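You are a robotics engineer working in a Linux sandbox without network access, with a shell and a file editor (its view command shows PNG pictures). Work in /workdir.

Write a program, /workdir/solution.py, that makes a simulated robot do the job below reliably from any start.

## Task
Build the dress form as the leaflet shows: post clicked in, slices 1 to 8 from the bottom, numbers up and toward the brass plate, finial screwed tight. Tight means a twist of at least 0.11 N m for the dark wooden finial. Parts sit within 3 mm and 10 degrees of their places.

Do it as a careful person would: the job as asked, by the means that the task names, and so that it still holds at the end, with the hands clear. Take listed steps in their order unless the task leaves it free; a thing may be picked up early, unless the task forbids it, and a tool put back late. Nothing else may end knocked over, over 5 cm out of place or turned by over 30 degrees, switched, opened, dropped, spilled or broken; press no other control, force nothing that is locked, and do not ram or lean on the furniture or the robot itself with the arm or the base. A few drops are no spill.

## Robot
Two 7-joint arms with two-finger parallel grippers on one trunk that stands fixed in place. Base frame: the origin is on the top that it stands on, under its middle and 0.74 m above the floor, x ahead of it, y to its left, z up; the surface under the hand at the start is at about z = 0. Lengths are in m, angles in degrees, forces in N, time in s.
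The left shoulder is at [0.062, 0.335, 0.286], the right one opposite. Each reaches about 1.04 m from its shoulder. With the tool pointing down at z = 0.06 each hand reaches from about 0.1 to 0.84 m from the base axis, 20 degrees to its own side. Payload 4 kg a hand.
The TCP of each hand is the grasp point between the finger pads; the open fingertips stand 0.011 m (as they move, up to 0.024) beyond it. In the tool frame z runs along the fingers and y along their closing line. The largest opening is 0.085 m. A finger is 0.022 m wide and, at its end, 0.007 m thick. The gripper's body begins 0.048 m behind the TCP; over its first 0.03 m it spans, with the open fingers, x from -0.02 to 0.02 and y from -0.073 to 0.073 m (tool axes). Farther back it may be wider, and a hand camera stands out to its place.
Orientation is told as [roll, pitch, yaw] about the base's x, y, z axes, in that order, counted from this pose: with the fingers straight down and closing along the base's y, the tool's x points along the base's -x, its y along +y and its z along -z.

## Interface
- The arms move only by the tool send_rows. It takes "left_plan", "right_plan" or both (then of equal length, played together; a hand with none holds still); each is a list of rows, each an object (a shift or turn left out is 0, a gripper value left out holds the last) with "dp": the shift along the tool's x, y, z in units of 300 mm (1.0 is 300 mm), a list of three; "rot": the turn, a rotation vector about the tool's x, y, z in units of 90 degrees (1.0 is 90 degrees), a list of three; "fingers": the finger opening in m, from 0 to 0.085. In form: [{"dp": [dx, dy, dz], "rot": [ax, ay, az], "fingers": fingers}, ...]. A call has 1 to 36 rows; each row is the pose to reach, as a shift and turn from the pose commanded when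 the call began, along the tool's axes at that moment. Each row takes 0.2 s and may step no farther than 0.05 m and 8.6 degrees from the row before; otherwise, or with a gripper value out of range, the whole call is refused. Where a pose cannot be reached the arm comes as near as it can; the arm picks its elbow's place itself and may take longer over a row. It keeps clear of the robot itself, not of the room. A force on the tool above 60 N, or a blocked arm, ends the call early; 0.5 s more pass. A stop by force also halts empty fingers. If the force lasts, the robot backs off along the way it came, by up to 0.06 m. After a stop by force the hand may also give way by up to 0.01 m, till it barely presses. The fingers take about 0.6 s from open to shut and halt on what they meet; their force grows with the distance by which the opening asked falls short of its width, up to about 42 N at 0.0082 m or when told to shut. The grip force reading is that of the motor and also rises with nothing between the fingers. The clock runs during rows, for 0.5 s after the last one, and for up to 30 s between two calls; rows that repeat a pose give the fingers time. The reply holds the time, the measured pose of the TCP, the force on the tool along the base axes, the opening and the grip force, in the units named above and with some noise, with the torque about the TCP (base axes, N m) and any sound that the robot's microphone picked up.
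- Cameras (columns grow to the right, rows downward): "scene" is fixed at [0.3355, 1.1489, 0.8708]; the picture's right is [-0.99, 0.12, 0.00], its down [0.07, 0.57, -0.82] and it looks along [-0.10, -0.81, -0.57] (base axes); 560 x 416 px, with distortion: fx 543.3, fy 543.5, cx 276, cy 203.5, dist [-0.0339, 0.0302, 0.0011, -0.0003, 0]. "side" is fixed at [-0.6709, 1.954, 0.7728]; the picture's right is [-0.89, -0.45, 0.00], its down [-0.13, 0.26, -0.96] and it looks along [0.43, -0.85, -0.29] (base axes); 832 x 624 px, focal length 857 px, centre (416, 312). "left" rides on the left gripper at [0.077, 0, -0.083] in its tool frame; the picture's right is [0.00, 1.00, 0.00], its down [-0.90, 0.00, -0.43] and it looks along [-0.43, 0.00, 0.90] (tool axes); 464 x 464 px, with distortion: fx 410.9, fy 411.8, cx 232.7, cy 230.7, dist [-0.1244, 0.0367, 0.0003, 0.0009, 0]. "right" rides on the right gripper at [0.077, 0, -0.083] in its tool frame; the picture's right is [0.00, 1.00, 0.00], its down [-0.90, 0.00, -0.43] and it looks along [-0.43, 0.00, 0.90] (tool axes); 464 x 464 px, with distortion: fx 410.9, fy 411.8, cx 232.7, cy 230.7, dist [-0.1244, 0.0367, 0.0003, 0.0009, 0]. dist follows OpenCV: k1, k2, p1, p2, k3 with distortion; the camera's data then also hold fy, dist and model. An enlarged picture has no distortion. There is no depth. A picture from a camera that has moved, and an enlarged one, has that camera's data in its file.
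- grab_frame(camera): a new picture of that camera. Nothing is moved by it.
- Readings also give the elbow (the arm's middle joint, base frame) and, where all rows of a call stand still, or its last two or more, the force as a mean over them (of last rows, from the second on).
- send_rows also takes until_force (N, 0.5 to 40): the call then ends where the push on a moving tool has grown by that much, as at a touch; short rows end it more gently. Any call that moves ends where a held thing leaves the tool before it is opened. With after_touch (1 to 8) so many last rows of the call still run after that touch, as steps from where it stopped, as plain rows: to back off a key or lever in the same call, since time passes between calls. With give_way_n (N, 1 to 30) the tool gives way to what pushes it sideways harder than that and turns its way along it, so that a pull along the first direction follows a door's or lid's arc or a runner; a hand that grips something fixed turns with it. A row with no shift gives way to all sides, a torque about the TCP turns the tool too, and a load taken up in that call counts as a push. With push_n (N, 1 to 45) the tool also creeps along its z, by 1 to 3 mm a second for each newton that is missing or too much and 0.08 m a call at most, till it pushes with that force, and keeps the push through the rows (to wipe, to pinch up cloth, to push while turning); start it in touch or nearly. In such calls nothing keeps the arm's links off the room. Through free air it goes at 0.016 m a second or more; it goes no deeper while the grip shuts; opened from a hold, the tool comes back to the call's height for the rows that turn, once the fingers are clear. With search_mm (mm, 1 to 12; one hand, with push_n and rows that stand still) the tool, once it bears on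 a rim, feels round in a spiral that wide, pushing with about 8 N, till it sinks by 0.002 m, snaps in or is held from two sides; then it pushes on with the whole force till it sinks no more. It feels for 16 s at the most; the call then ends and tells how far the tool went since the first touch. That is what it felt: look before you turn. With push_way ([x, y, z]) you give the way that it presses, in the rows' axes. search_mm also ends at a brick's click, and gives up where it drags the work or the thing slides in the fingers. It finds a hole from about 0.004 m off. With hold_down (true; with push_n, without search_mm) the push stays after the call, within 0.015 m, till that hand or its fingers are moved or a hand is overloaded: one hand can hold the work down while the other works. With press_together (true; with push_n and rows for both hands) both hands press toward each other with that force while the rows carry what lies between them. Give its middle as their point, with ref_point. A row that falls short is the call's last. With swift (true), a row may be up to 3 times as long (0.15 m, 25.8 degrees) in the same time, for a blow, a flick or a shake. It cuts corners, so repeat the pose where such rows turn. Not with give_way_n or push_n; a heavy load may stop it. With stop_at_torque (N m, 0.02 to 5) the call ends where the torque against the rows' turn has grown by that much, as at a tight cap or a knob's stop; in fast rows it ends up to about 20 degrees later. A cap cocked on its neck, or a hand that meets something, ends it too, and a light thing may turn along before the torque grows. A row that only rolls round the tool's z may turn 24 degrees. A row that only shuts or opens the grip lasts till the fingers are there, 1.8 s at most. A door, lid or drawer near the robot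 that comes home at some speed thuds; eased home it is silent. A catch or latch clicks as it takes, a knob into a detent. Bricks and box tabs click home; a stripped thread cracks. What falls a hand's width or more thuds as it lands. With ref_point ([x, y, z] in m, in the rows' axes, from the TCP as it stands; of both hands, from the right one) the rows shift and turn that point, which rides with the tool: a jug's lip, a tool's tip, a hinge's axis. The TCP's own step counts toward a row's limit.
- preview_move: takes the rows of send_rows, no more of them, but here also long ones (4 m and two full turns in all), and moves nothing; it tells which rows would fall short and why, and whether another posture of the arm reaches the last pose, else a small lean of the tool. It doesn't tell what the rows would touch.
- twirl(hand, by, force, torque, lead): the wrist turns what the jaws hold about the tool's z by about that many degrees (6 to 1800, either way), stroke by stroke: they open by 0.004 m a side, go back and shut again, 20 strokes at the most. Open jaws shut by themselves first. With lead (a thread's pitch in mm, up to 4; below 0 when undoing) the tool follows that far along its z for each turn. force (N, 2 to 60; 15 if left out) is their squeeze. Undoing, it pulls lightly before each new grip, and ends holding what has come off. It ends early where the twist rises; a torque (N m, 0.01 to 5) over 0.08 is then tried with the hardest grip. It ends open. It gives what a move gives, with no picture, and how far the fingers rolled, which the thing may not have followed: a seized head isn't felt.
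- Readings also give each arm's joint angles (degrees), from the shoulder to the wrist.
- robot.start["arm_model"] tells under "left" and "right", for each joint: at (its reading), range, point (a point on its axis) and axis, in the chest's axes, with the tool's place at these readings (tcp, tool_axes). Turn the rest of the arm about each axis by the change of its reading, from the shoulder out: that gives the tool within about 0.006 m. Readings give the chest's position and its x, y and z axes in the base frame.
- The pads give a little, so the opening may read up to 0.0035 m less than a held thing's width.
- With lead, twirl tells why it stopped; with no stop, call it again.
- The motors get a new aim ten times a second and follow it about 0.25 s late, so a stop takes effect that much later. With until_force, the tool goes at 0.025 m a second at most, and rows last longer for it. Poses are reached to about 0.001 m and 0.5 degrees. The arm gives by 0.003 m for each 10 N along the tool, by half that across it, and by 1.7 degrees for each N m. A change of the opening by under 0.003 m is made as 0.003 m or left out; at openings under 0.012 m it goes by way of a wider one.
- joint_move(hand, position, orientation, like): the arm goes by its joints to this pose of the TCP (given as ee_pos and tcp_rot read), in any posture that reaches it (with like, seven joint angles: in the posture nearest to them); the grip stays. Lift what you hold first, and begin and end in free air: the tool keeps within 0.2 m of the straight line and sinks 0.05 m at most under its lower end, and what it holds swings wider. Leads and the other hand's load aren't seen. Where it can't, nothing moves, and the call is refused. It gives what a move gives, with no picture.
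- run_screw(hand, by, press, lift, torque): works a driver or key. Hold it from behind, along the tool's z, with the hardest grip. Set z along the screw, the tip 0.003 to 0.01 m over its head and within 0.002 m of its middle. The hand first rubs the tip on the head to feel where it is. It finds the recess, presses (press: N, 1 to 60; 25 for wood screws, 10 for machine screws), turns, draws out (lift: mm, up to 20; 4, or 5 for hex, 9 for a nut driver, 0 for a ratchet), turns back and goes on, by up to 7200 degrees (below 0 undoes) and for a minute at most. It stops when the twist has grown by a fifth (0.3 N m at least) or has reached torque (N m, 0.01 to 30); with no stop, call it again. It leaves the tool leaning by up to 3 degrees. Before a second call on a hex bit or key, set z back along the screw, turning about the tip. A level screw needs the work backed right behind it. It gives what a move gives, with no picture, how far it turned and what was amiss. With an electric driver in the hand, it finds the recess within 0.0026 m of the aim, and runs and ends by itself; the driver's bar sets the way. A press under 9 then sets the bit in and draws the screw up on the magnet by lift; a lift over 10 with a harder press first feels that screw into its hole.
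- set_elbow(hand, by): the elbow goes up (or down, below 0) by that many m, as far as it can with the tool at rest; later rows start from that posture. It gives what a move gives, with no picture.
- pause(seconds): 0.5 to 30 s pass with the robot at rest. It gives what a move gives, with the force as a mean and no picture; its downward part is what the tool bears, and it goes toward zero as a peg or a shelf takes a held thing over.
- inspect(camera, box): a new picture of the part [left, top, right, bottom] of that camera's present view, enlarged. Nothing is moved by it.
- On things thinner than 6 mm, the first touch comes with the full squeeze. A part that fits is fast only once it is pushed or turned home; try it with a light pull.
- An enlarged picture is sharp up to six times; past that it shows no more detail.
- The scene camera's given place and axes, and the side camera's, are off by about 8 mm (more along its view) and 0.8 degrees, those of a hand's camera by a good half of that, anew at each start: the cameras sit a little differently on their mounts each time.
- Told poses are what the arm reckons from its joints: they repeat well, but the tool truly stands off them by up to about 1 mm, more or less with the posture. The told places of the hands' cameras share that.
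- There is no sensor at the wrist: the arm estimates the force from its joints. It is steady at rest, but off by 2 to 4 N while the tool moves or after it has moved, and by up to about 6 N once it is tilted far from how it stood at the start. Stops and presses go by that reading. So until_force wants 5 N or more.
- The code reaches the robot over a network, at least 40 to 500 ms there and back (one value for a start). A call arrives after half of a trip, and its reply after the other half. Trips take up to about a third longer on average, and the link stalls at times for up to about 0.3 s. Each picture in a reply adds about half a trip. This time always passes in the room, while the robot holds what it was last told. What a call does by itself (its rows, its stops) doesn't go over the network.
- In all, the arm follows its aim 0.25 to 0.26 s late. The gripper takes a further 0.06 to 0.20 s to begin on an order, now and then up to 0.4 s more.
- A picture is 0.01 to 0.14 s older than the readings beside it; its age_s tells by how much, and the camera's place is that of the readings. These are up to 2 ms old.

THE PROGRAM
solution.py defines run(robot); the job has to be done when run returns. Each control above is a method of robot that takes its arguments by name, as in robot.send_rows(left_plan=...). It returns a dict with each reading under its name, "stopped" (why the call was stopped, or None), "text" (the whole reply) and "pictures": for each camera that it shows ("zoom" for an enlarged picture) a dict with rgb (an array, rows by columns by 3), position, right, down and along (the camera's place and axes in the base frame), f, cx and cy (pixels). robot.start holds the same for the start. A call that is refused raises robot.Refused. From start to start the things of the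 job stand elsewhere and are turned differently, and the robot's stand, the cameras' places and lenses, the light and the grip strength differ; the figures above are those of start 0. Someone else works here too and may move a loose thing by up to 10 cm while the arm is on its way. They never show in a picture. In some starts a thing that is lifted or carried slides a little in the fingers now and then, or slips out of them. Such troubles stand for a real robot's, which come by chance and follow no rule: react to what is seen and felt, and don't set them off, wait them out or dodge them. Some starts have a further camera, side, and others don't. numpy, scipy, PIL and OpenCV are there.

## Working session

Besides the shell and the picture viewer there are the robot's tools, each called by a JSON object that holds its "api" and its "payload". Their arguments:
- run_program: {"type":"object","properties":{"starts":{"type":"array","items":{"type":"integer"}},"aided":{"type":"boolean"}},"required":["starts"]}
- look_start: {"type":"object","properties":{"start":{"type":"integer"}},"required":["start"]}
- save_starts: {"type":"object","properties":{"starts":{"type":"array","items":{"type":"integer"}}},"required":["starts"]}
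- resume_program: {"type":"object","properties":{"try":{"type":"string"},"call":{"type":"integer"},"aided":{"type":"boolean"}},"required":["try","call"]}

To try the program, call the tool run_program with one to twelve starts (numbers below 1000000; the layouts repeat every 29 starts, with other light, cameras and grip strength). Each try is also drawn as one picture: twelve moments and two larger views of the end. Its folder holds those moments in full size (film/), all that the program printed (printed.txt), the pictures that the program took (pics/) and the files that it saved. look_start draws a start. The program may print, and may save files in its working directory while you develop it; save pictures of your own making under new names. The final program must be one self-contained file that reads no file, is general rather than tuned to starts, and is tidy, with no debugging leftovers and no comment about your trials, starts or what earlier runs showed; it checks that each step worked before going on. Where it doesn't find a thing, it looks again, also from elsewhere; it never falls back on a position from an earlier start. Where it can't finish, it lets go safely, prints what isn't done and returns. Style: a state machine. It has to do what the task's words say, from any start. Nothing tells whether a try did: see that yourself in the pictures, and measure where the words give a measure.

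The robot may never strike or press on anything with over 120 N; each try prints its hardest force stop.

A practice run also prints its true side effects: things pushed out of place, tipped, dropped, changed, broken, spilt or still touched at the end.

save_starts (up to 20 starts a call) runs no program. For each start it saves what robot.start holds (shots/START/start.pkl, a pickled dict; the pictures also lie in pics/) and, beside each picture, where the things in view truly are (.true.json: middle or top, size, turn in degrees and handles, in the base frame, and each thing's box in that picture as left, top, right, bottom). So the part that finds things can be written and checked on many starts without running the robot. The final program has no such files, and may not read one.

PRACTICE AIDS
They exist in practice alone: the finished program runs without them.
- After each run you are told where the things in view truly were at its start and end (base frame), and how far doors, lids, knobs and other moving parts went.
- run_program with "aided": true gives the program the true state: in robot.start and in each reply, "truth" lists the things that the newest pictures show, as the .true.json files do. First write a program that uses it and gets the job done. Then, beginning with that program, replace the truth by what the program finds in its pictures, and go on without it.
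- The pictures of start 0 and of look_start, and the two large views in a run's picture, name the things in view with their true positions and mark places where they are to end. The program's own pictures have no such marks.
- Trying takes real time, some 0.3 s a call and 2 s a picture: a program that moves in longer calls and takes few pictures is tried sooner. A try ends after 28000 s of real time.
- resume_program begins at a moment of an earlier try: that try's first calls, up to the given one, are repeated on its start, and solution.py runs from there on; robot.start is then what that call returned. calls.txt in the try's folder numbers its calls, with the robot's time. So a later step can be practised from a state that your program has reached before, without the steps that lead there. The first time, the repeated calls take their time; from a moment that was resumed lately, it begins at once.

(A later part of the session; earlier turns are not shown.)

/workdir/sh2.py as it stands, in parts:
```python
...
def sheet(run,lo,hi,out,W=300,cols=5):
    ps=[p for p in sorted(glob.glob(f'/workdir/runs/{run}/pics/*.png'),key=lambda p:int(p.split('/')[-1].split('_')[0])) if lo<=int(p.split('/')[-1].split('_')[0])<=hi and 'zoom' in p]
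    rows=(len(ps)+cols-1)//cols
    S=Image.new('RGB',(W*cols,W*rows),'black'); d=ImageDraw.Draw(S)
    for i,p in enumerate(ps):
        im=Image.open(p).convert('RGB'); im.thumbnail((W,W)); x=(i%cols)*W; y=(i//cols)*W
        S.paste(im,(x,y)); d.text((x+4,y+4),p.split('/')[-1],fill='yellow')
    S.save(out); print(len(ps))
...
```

View /workdir/ends054.png

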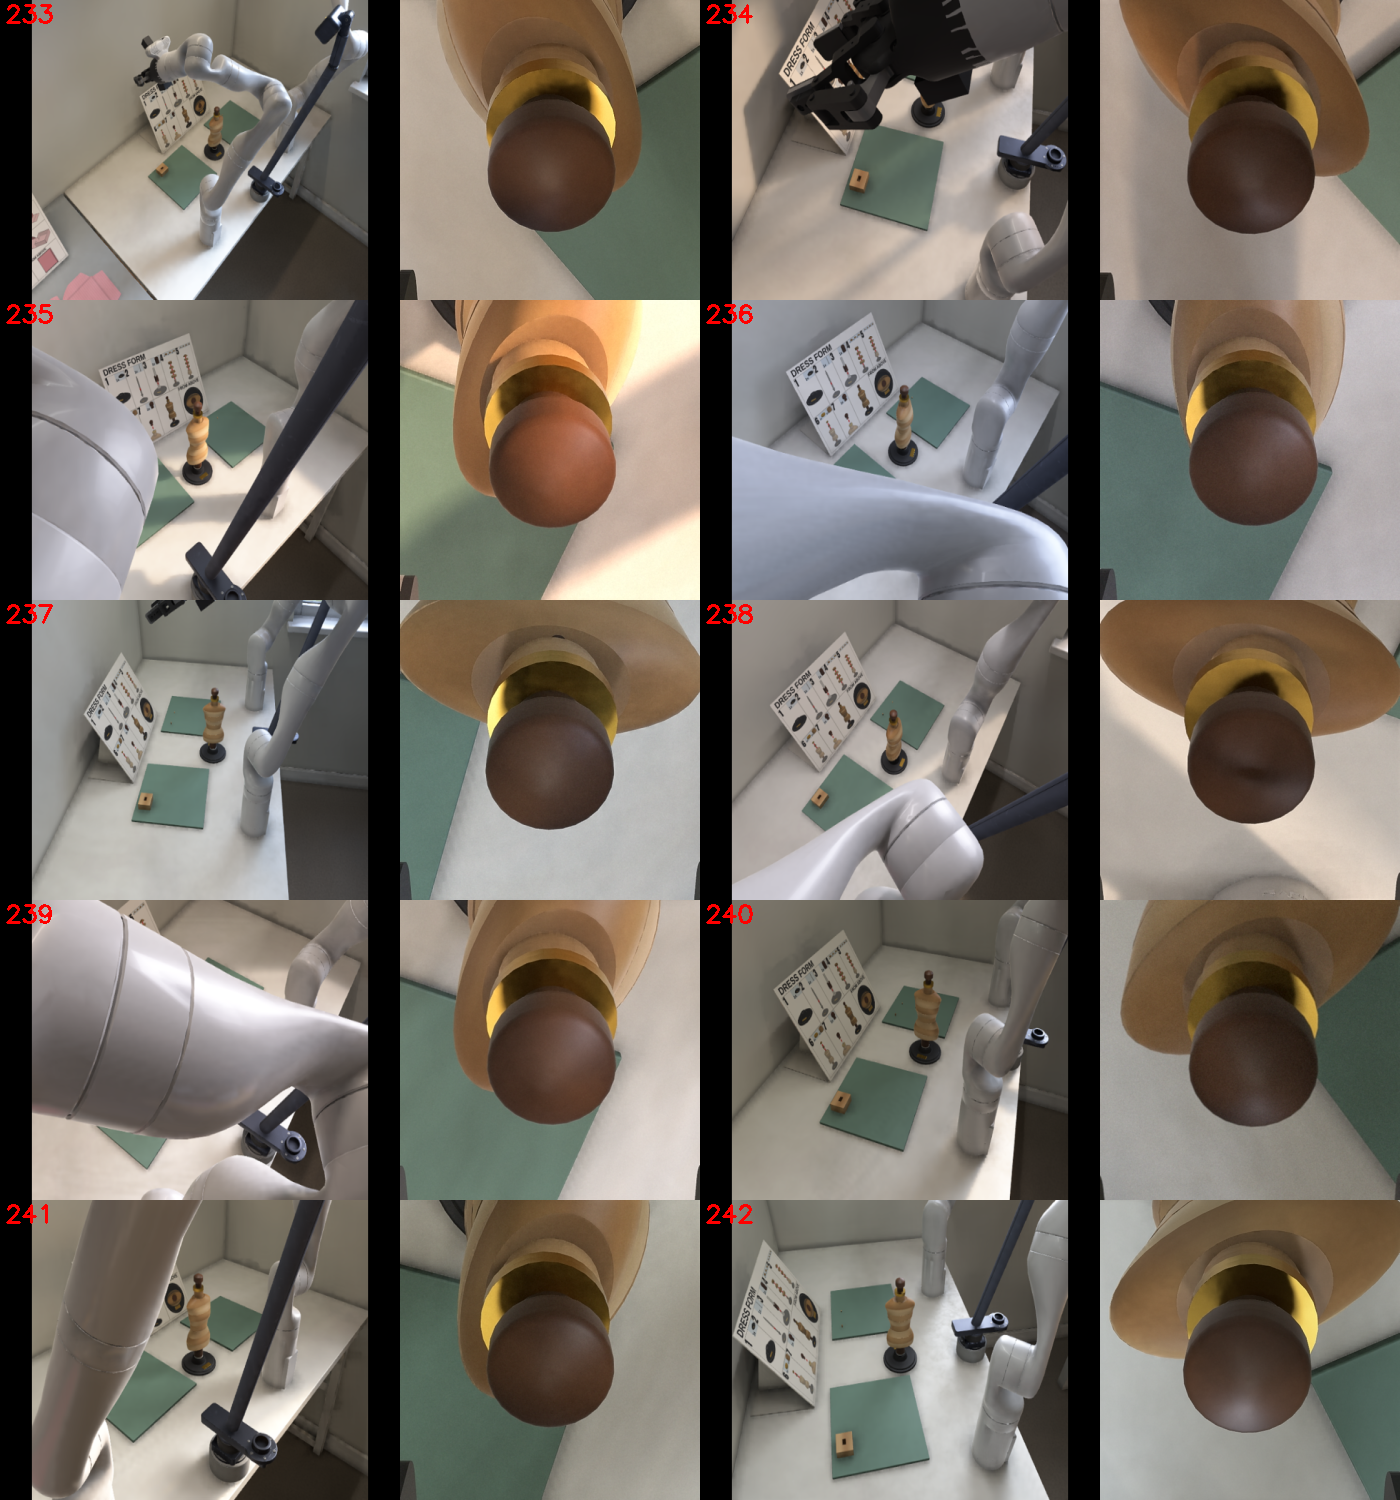

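```bash
cd /workdir && cat sh2.py; for s in 235 236 238; do echo $s; ls runs/054_start$s/pics | grep zoom.png | tr '\n' ' ' | sed 's/_zoom.png//g'; echo; done
```

```text
import sys,glob
from PIL import Image, ImageDraw
def sheet(run,lo,hi,out,W=300,cols=5):
    ps=[p for p in sorted(glob.glob(f'/workdir/runs/{run}/pics/*.png'),key=lambda p:int(p.split('/')[-1].split('_')[0])) if lo<=int(p.split('/')[-1].split('_')[0])<=hi and 'zoom' in p]
    rows=(len(ps)+cols-1)//cols
    S=Image.new('RGB',(W*cols,W*rows),'black'); d=ImageDraw.Draw(S)
    for i,p in enumerate(ps):
        im=Image.open(p).convert('RGB'); im.thumbnail((W,W)); x=(i%cols)*W; y=(i//cols)*W
        S.paste(im,(x,y)); d.text((x+4,y+4),p.split('/')[-1],fill='yellow')
    S.save(out); print(len(ps))
if __name__=='__main__': sheet(sys.argv[1],int(sys.argv[2]),int(sys.argv[3]),sys.argv[4])
235
004 005 009 012 015 020 024 027 028 029 030 031 032 033 034 035 038 039 040 041 042 044 045 046 047 048 050 051 052 058 059 061 064 067 073 077 078 079 080 081 082 083 086 087 088 089 090 091 092 093 095 099 107 109 110 112 116 124 129 139 145 149 150 152 161 166 171 173 174 176 184 190 195 198 199 201 208 212 213 215 222 227 233 234 236 243 247 253 259 265 270 274 275 277 283 288 293 297 298 300 307 312 317 320 321 323 330 335 340 343 344 346 353 356 361 364 365 367 374 384 389 394 395 397 403 408 414 417 418 420 426 429 434 437 438 440 446 449 458 463 469 474 477 478 481 485 489 495 499 522 
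236
007 008 011 014 017 022 027 029 030 032 033 034 035 036 037 040 041 042 043 044 045 046 047 048 050 051 052 058 059 061 064 066 073 077 078 079 080 081 082 084 086 087 088 089 090 091 092 093 095 102 108 111 112 115 124 129 134 139 140 142 147 155 160 165 168 169 172 179 187 192 196 197 200 206 216 222 225 226 228 232 238 240 241 243 247 255 261 264 269 275 276 278 284 287 293 295 296 298 304 308 313 316 317 319 326 330 335 339 340 342 349 354 359 366 367 369 375 382 387 391 392 394 400 404 409 413 414 416 420 426 435 438 443 448 449 451 455 461 465 485 
238
007 008 012 015 018 022 026 029 030 031 032 033 034 035 036 039 040 041 042 043 044 045 046 047 049 050 051 057 058 060 063 066 072 076 077 078 079 080 081 082 085 086 087 088 089 090 091 092 094 100 106 112 113 115 125 132 138 141 142 144 153 160 165 172 173 175 182 187 193 196 197 199 206 209 220 221 223 224 230 235 238 239 241 248 252 257 261 262 264 270 278 283 288 290 292 298 306 311 314 315 317 324 327 332 335 336 338 345 351 356 360 361 364 365 368 373 377 378 380 381 384 390 393 394 396 402 407 412 416 417 419 425 429 434 437 438 440 446 450 456 460 461 463 469 473 496 
```

```bash
cd /workdir && cat src/k_job.py
```

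```text
# --------------------------------------------------------------------------------------------------------------
# The job, as a state machine: each state does one step, checks it, and returns the next state
# --------------------------------------------------------------------------------------------------------------

TOUCH, BEARING = 7.0, 15.0
SQUEEZE = 0.009
PUSHES = (18, 25, 32, 39, 45, 45)
TWIST, MOST_TURNING, LAST_TURN = 0.14, 2700, 12
FINIAL_HOLD = 0.0324
PLAIN_POSTURE = (0, 20, 0, 90, 0, 70, 0)  # Near to these joint angles the shoulder keeps still while the wrist rolls.
MOST_TROUBLES, MOST_RESTS, MOST_DRAGS = 15, 8, 6

# Where to try for a hole (mm), along the camera's view, in which it judges less well, and across it.
PROBES = sorted(((0.5 * i, 0.8 * j) for i in range(-7, 8) for j in range(-2, 3) if (i + j) % 2 == 0),
                key=lambda probe: np.hypot(probe[0] / 2, probe[1]))[:21]

# How a held part may have slid (mm) and tipped (degrees) between the pads.
SLIPS = [(0, 0), (4, 0), (-4, 0), (8, 0), (-8, 0), (12, 0), (6, 12), (6, -12), (16, 0), (14, 12), (14, -12)]


def without_spin(old, body):
    """The body's pose, turned about its own axis so as to be as like the old pose as it can be."""
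    return pose(swing_onto(old[:3, 2], body.pose[:3, 2]) @ old[:3, :3], body.pose[:3, 3])


class Job:
    def __init__(self, robot):
        self.crew = Crew(robot)
        self.table, self.planner = self.crew.table, Planner(self.crew)
        self.name, self.plan, self.arm = 'post', None, self.crew.right
        self.on_part = self.width = self.squeezed_to = self.seated = None
        self.troubles, self.rests, self.drags, self.searches = dict.fromkeys(SEATS, 0), 0, 0, 0
        self.last_seen = np.array([0.37, 0.1])
        self.form_in_doubt = self.tight = False

    def run(self, state):
        while state:
            snapshot(self, state)  # DEV
            try:
                state = state()
            except Trouble as trouble:
                print(f'{self.name}: {trouble}')
                log('TROUBLE', self.name, trouble)  # DEV
                self.troubles[self.name] += 1
                state = self.recover if self.troubles[self.name] < MOST_TROUBLES else self.give_up

    @property
    def shape(self):
        return SHAPES[self.name]

    @property
    def held(self):
        return Body(self.shape, self.arm.tool @ inverse(self.on_part))

    @property
    def holding(self):
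        return self.on_part is not None and self.arm.opening > self.squeezed_to + 3 * MM

    @property
    def clicked(self):
        return any(re.search('snap|click', sound) for sound in self.arm.link.sounds)

    def close_up(self, body):
        return self.arm.camera.shoot(body.middle, np.linalg.norm(body.shape.half[[0, 2]]) + 0.012)

    def hold(self, on_part):
        """Note how the hand holds the part; None when it is empty."""
        self.on_part, self.arm.load = on_part, np.zeros((0, 4))
        if on_part is not None:
            points = apply(inverse(on_part), self.shape.points[::len(self.shape.points) // 60])
            self.arm.load = np.column_stack([points, np.full(len(points), 2 * MM)])

    def check_hold(self):
        if not self.holding:
            raise Trouble('it slipped out of the fingers')

    def look_in_hand(self, covers=()):
        """Measure how the part lies in the fingers."""
        self.check_hold()
        tool, shape = self.arm.tool, POST_END if self.name == 'post' else self.shape
        before, pads = Body(shape, self.held.pose), tool @ pose(place=(0, 0, 0.012))
        play = (0.002, 0.0005, 0.002, 0.5, 4, 0.5) if self.name == 'post' else (0.004, 0.001, 0.004, 4, 8, 4)
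        picture, fits = self.close_up(before), []
        for slide, tip in SLIPS:
            tipped = pads @ pose(turn(Y, tip)) @ inverse(pads) @ before.pose
            body = Body(shape, shifted(tipped, -slide * MM * before.pose[:3, 2]))
            fits.append(fit(body, [picture], play, NARROWING[1:], covers, about=pads))
            if body.match > 0.75:
                break
        body = fit(max(fits, key=lambda body: body.match), [picture], play, NARROWING[3:], covers, about=pads)
        log('in hand', round(body.match, 2), (body.middle - before.middle) @ tool[:3, :3] * 1000, rotation_vector((inverse(before.pose) @ body.pose)[:3, :3]))  # DEV
        seen_as('hand', picture, body)  # DEV
        if body.match < 0.4:
            raise Trouble('it is not seen in the fingers')
        self.hold(inverse(without_spin(before.pose, body) if self.name in ROUND else body.pose) @ tool)

    def sink(self, goal, step, force=TOUCH):
        """Go gently straight to the goal, or to a touch before it. Returns how far above it the hand is."""
        self.arm.glide(goal, step=step, until_force=force)
        return self.arm.tool[2, 3] - goal[2, 3]

    def let_go(self):
        self.arm.grip(max(self.width + RELEASE + MM, 0.02))
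        self.hold(None)

    def seen_at(self, frame, within=8 * MM):
        """The part as the hand's camera sees it close to that pose on the form, or None."""
        expected = Body(self.shape, frame)
        picture, covers = self.close_up(expected), [body for body in self.table.form if body.shape is not self.shape]
        sureness, body = find_seated(self.name, frame, picture, covers)
        seen_as('seated', picture, body)  # DEV
        log('SEATED', self.name, round(body.match, 2), round(sureness, 2), (body.middle - expected.middle) * 1000, rotation_vector((inverse(frame) @ body.pose)[:3, :3]))  # DEV
        there = body.match > 0.5 and sureness > 0.35 and np.linalg.norm(body.middle - expected.middle) < within
        return body if there else None

    # The states

    def look_around(self):
        """Calibrate each camera, and survey the table on its side."""
        crew, table = self.crew, self.table
        for self.arm in (crew.right, crew.left):
            if not self.arm.calibrated:
                crew.calibrate(self.arm)
                log('cal', self.arm.name, self.arm.camera.correction[:3, 3], rotation_vector(self.arm.camera.correction[:3, :3]), table.foot.pose[:3, 3])  # DEV
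            if not table.leaflet:
                crew.find_leaflet(self.arm)
            if self.arm.name in table.unseen:
                crew.survey(self.arm, np.array([0.37, table.middle + 0.24 * self.arm.side]), 70 * self.arm.side)
                del table.unseen[self.arm.name]
        table.unseen.clear()
        return self.choose

    def choose(self):
        """Plan the next carry of the part whose turn it is."""
        waiting = [name for name in SEATS if name not in self.table.built]
        if self.form_in_doubt:
            return self.check_form
        if not waiting:
            return self.finish if self.tight else self.screw_on
        self.name = waiting[0]
        if self.name not in self.table.loose:
            return self.search
        body = self.table.loose[self.name]
        self.last_seen = body.middle[:2]
        self.plan = self.planner.plan(self.name, body) or self.planner.out_of_corner(self.name, body)
        if not self.plan and self.troubles[self.name] > 1 and self.drags < MOST_DRAGS:
            return self.slide
        if not self.plan or (self.plan.rest is not None and self.rests >= MOST_RESTS):
            del self.table.loose[self.name]
            raise Trouble('it has been put down too often' if self.plan else 'there is no way to take it')
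        self.arm = self.plan.arm
        log('PLAN', self.name, self.arm.name, 'lean', round(np.degrees(np.arctan2(self.plan.grasp.on_part[2, 0], -self.plan.grasp.on_part[2, 2]))), 'cost', round(self.plan.cost), 'rest', None if self.plan.rest is None else self.plan.rest[:3, 3], self.plan.grasp.on_part[:3, 3] * 1000, self.plan.grasp.opening)  # DEV
        return self.approach

    def search(self):
        """Look for the part: where it last was, then all over the table from changing sides, and then on the form."""
        table = self.table
        places = [(0.37, 0.24), (0.37, -0.24), (0.3, 0), (0.4, 0.45), (0.4, -0.45), (0.18, 0.15), (0.18, -0.15)]
        places = [np.array([x, table.middle + y]) for x, y in places]
        places = [self.last_seen] + sorted(places, key=lambda place: np.linalg.norm(place - self.last_seen))
        for place in places:
            self.searches += 1
            self.arm = self.crew.nearest(place)
            with suppress(NoWay):
                self.crew.survey(self.arm, place, self.arm.side * (70, 0, -60, 110, 35)[self.searches % 5])
            if self.name in table.loose:
                return self.choose
        table.forget_parts()
        table.searched_area, self.form_in_doubt = WHOLE_TABLE, True
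        raise Trouble('it was not found')

    def slide(self):
        """Drag a part that the fingers cannot get round to where it has more room."""
        paths = self.planner.slides(self.name, self.table.loose[self.name])
        if not paths:
            del self.table.loose[self.name]
            raise Trouble('it is hemmed in')
        arm = self.arm = self.crew.nearest(self.last_seen)
        arm.grip(0)
        _, start, end = paths[self.crew.travel(arm, paths)]
        del self.table.loose[self.name]
        self.drags += 1
        arm.glide(shifted(start, 0.025 * Z))
        if self.sink(shifted(start, -5 * MM * Z), 0.003) < 15 * MM:
            arm.press(shifted(arm.aim, (end - start)[:3, 3]), TOUCH, step=0.004)
        arm.glide(shifted(arm.aim, HOVER * Z), opening=0.06)
        self.last_seen = end[:2, 3]
        return self.search

    def approach(self):
        """Go over the part, and see that it still lies where it did."""
        table, arm, grasp = self.table, self.arm, self.plan.grasp
        known = table.loose[self.name]
        self.planner.tried.append((self.name, grasp.tool))
        arm.grip(grasp.opening)
        self.crew.travel(arm, [[backed(grasp.tool, HOVER), grasp.tool]])
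        picture, covers = self.close_up(known), table.bodies(self.name)
        tilting = 0.02 if self.name == 'post' else 5
        body = Body(self.shape, known.pose)
        for rising, reaches in ((0.0005, NARROWING), (0.0001, NARROWING[3:])):
            table.settle(fit(body, [picture], (0.01, 0.01, rising, tilting, tilting, 10), reaches, covers))
        seen_as('look', picture, body)  # DEV
        change = (body.pose if self.name.startswith('slice') else without_spin(known.pose, body)) @ inverse(known.pose)
        log('look', round(body.match, 2), (body.middle - known.middle) * 1000, rotation_vector(change[:3, :3]), 'tilt', round(body.tilt))  # DEV
        table.loose[self.name], grasp.tool = body, change @ grasp.tool
        off = np.linalg.norm(body.middle - known.middle) > 6 * MM
        if body.match < (0.7 if off else 0.5):
            del table.loose[self.name]
        if off or self.name not in table.loose:
            raise Trouble('it does not lie where it did')
        return self.take

    def take(self):
        """Close the fingers on the part and lift it."""
        arm, grasp, taper = self.arm, self.plan.grasp, self.shape.taper
        del self.table.loose[self.name]
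        arm.glide(backed(grasp.tool, 0.04))
        reached = self.sink(grasp.tool, 0.005) < 2.5 * MM
        self.squeezed_to = grasp.width - taper / 2 - SQUEEZE if self.name != 'post' else 0
        if reached:
            arm.grip(self.squeezed_to)
        if not (reached and -4 * MM - 0.6 * taper < arm.opening - grasp.width < 3 * MM):
            arm.grip(grasp.opening)
            arm.glide(backed(grasp.tool, HOVER))
            raise Trouble('the fingers did not get hold of it')
        self.width = arm.opening
        self.hold(grasp.on_part)
        arm.glide(shifted(grasp.tool, 0.01 * Z), shifted(grasp.tool, HOVER * Z), step=0.012)
        self.check_hold()
        if self.plan.rest is None:
            self.look_in_hand()
            return self.carry
        self.rests += 1
        return self.put_down

    def put_down(self):
        """Put the part down on its rest, or else back where it lay, to take it anew."""
        table, arm, grasp = self.table, self.arm, self.plan.grasp
        tool = grasp.tool if self.plan.rest is None else self.plan.rest @ grasp.on_part
        self.crew.travel(arm, [self.planner.rest_path(tool)])
        self.last_seen = tool[:2, 3]
        self.check_hold()
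        with suppress(Trouble):
            self.look_in_hand()
        points = apply(tool @ inverse(self.on_part), self.shape.points)
        tool = shifted(tool, (table.floor(points, -3 * MM) - points[:, 2]).max(initial=0) * Z)
        arm.glide(shifted(tool, 0.012 * Z))
        self.sink(shifted(tool, -0.5 * MM * Z), 0.002)
        body = table.settled(self.name, self.held)
        self.let_go()
        arm.glide(backed(arm.aim, HOVER))
        picture = self.close_up(body)
        fit(body, [picture], (0.02, 0.02, 0.001, 0.5, 0.5, 20), covers=table.bodies())
        log('put down', round(body.match, 2), body.middle, body.tilt)  # DEV
        seen_as('rest', picture, body)  # DEV
        if body.match > 0.6:
            table.loose[self.name] = table.settle(body)
        return self.choose

    def carry(self):
        """Bring the part to the form, and see exactly where the post's tip, or the foot's slot, is."""
        table, arm, name = self.table, self.arm, self.name
        goals = seat_poses(name, table.seat(name))
        costs = self.planner.goal_costs(name, [Grasp(arm.tool, self.on_part, self.width, 0, 0)], goals, 4 * MM)[0]
        if not np.isfinite(costs.min()) or abs((self.on_part - self.plan.grasp.on_part)[2, 3]) > 0.011:
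            raise Trouble('it has shifted too far in the fingers')
        goals = goals[costs <= costs.min() + 30]
        seated = goals[self.crew.travel(arm, [self.planner.seat_path(name, goal, self.on_part) for goal in goals])]
        self.look_in_hand(table.form)
        self.form_in_doubt, foot = True, table.foot
        if name == 'post':
            picture = arm.camera.shoot(foot.middle, 0.07)
            seen = fit(Body(foot.shape, foot.pose), [picture], (0.005, 0.005, 2e-4, 0.05, 0.05, 3), covers=[self.held])
        else:
            picture = arm.camera.shoot(apply(foot.pose, (0, 0, POST_TOP - 0.011)), 0.028)
            seen = find_post_top(picture, foot.pose, table.built, self.held)
        stands = pose(turn(Z, heading(seen.pose[:3, 0])), np.append(seen.middle[:2], foot.pose[2, 3]))
        seen_as('top', picture, seen)  # DEV
        log('top', round(seen.match, 2), (stands - foot.pose)[:3, 3] * 1000, round(heading((inverse(foot.pose) @ stands)[:3, 0]), 1))  # DEV
        if seen.match < 0.5:
            raise Trouble('the form is not seen where it stood')
        self.seated = stands @ inverse(foot.pose) @ seated
        foot.pose = between(foot.pose, stands, 0.5)
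        return self.click_in if name == 'post' else self.thread

    def over(self, top, height, offset=(0, 0, 0)):
        """The tool pose that holds the part as on its seat, but with its underside that far over the top."""
        return shifted(self.seated @ self.on_part, (top + height - SEATS[self.name]) * Z + offset)

    def feel_in(self, top, depth):
        """Lower the part by the depth past the top; where it bears on the rim, lift it and try again close by.
        A rim that is felt higher than it was taken to be also lies nearer along the camera's line of sight."""
        aside = unit((self.seated @ self.on_part)[:3, 1] * (1, 1, 0))
        sight, rise = apply(self.arm.tool, CAMERA_PLACE) - np.append(self.seated[:2, 3], top), 0.0
        self.arm.glide(self.over(top, OVER_TIP))
        for ahead, side in PROBES[:1] + PROBES:
            offset = rise * sight / sight[2] + MM * (ahead * np.cross(aside, Z) + side * aside)
            self.look_in_hand(self.table.form)
            self.arm.glide(self.over(top, 0.006, offset), self.over(top, 0.0025, offset), step=0.008)
            short = self.sink(self.over(top, -depth, offset), 0.0015)
            if short < min(0.6 * depth, 4 * MM):
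                self.seated = shifted(self.seated, offset)
                return
            rise = 0.6 * np.clip(rise + short - depth, 0, 3 * MM)
            log('blocked at', self.held.pose[:3, 3], offset)  # DEV
            self.arm.glide(self.over(top, 0.008, offset), step=0.01)
        raise Trouble('it does not go in')

    def click_in(self):
        """Bring the tenon into the foot's slot, and push, harder and harder, till it is heard to click."""
        arm = self.arm
        arm.link.sounds.clear()
        self.feel_in(SHAPES['foot'].height, 0.012)
        self.sink(self.over(SEATS['post'], 0), 0.002)
        for force in PUSHES:
            arm.press(arm.aim, force, rest=8)
            if self.clicked:
                log('snap at', force, self.held.pose[:3, 3])  # DEV
                return self.leave
        arm.glide(shifted(arm.aim, -0.015 * Z), arm.aim, step=MM)
        if not self.clicked:
            raise Trouble('it did not click in')
        return self.leave

    def thread(self):
        """Lower the part over the post's tip and down to its seat, a little more firmly each time that it rubs."""
        seat = SEATS[self.name]
        self.feel_in(POST_TOP, min(0.03, POST_TOP - seat))
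        for force in np.linspace(TOUCH, BEARING, 4).tolist():
            if self.sink(self.over(seat, -MM), 0.005, force) < 7 * MM:
                return self.leave
            log('jammed at', self.held.pose[:3, 3])  # DEV
            self.look_in_hand(self.table.form)
            self.arm.glide(self.over(self.held.pose[2, 3], 2 * MM), step=0.003)
        raise Trouble('it does not go down the post')

    def leave(self):
        """Let go, draw back, and see that the part sits on its seat."""
        self.let_go()
        self.arm.glide(withdrawn(self.arm.aim), step=0.015)
        self.last_seen = self.seated[:2, 3]
        if not self.seen_at(self.seated):
            raise Trouble('it is not seen on its seat')
        self.form_in_doubt = False
        return self.tick_off

    def tick_off(self):
        self.table.built.append(self.name)
        self.rests = self.drags = 0
        for arm in self.crew.arms:
            arm.unreached.clear()
        return self.choose

    def check_form(self):
        """After a trouble at the form, see where it stands."""
        table, name = self.table, self.name
        self.form_in_doubt = False
        self.arm = self.crew.find_form()
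        log('form at', table.foot.pose[:3, 3], heading(table.foot.pose[:3, 0]), table.foot.match)  # DEV
        if name not in table.missing():
            return self.choose
        if name == 'post':
            return self.tick_off if self.clicked else self.choose
        return self.check_seat

    def check_seat(self):
        """Look down on the form from close by, from two sides: the part may have come to its seat after all."""
        seat = self.table.seat(self.name)
        front, distance = heading(seat[:3, :3] @ PLATE), POST_TOP - SEATS[self.name] + 0.2
        for _ in range(2):
            self.searches += 1
            with suppress(NoWay):
                self.crew.look_from(self.arm, seat[:3, 3], distance, front + (0, 60, -60)[self.searches % 3], 25)
                if self.seen_at(seat):
                    return self.tick_off
        return self.choose

    def screw_on(self):
        """Take the finial from straight above, and run it down the thread."""
        arm, seat = self.arm, self.table.seat('finial')
        tools = [seat @ pose(hand_axes(azimuth, 0), FINIAL_HOLD * Z) for azimuth in range(0, 360, 30)]
        arm.grip(0.045)
        tool = tools[self.crew.travel(arm, [[withdrawn(tool)] for tool in tools], PLAIN_POSTURE)]
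        self.form_in_doubt = True
        finial = self.seen_at(seat) or self.seen_at(shifted(seat, -THREAD_LENGTH * Z))
        if not finial:
            self.table.built.remove('finial')
            raise Trouble('it is not seen on the post')
        self.seated = pose(seat[:3, :3], np.append(finial.middle[:2], seat[2, 3] - THREAD_LENGTH))
        if self.sink(shifted(tool, finial.middle - Body(self.shape, seat).middle), 0.005) > 2.5 * MM:
            raise Trouble('the fingers do not get round it')
        arm.twirl(MOST_TURNING, TWIST)
        return self.tighten

    def tighten(self):
        """Turn the finial on a little, bearing down so that the form cannot follow, and try that it takes the twist."""
        arm = self.arm
        arm.grip(0)
        taut = arm.opening > 0.02
        if taut:
            arm.press(arm.aim, BEARING, rest=4)
            arm.press(arm.aim @ pose(turn(Z, LAST_TURN)), BEARING, rest=3)
            arm.grip(0.04)
            taut = arm.twirl(30, TWIST)
        arm.grip(0.045)
        arm.glide(withdrawn(arm.aim), step=0.015)
        if not (taut and self.seen_at(self.seated, within=4 * MM)):
            raise Trouble('it is not screwed down tight')
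        self.tight = True
        return self.finish

    def recover(self):
        """Get clear of the form, and put back what the hand holds."""
        table, arm = self.table, self.arm
        if self.on_part is not None and not self.holding:
            self.last_seen = arm.tool[:2, 3]
            self.let_go()
        if self.on_part is None:
            return self.look_around if table.unseen else self.choose
        part = self.held.pose
        if np.linalg.norm((part - table.foot.pose)[:2, 3]) < 0.02:
            top = SHAPES['foot'].height if self.name == 'post' else POST_TOP
            self.sink(shifted(arm.aim, max(top + OVER_TIP - part[2, 3], 0) * Z), 0.005, 15)
        self.plan.rest = None
        return self.put_down

    def finish(self):
        self.crew.clear_away()
        print('The dress form is built.')

    def give_up(self):
        """Let go safely, and tell what is not done."""
        for step in (self.recover, self.put_down, self.let_go):
            with suppress(Trouble):
                if self.on_part is not None:
                    step()
        self.crew.clear_away()
        undone = [name for name in SEATS if name not in self.table.built] + ['tightening the finial'] * (not self.tight)
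        print('Not done:', ', '.join(undone))


def run(robot):
    robot = Spy(robot)  # DEV
    job = Job(robot)
    job.run(job.look_around)
```

```bash
cd /workdir && python - <<'EOF'
import sh2
sh2.sheet('054_start235',161,236,'s235.png',W=260,cols=6)
sh2.sheet('054_start238',182,241,'s238a.png',W=260,cols=6)
sh2.sheet('054_start238',345,396,'s238b.png',W=260,cols=6)
sh2.sheet('054_start236',206,278,'s236.png',W=260,cols=6)
import cv2,numpy as np
cv2.imwrite('sA.png',np.vstack([cv2.imread('s235.png'),cv2.imread('s236.png')]))
cv2.imwrite('sB.png',np.vstack([cv2.imread('s238a.png'),cv2.imread('s238b.png')]))
EOF
```

```text
21
17
18
19
```

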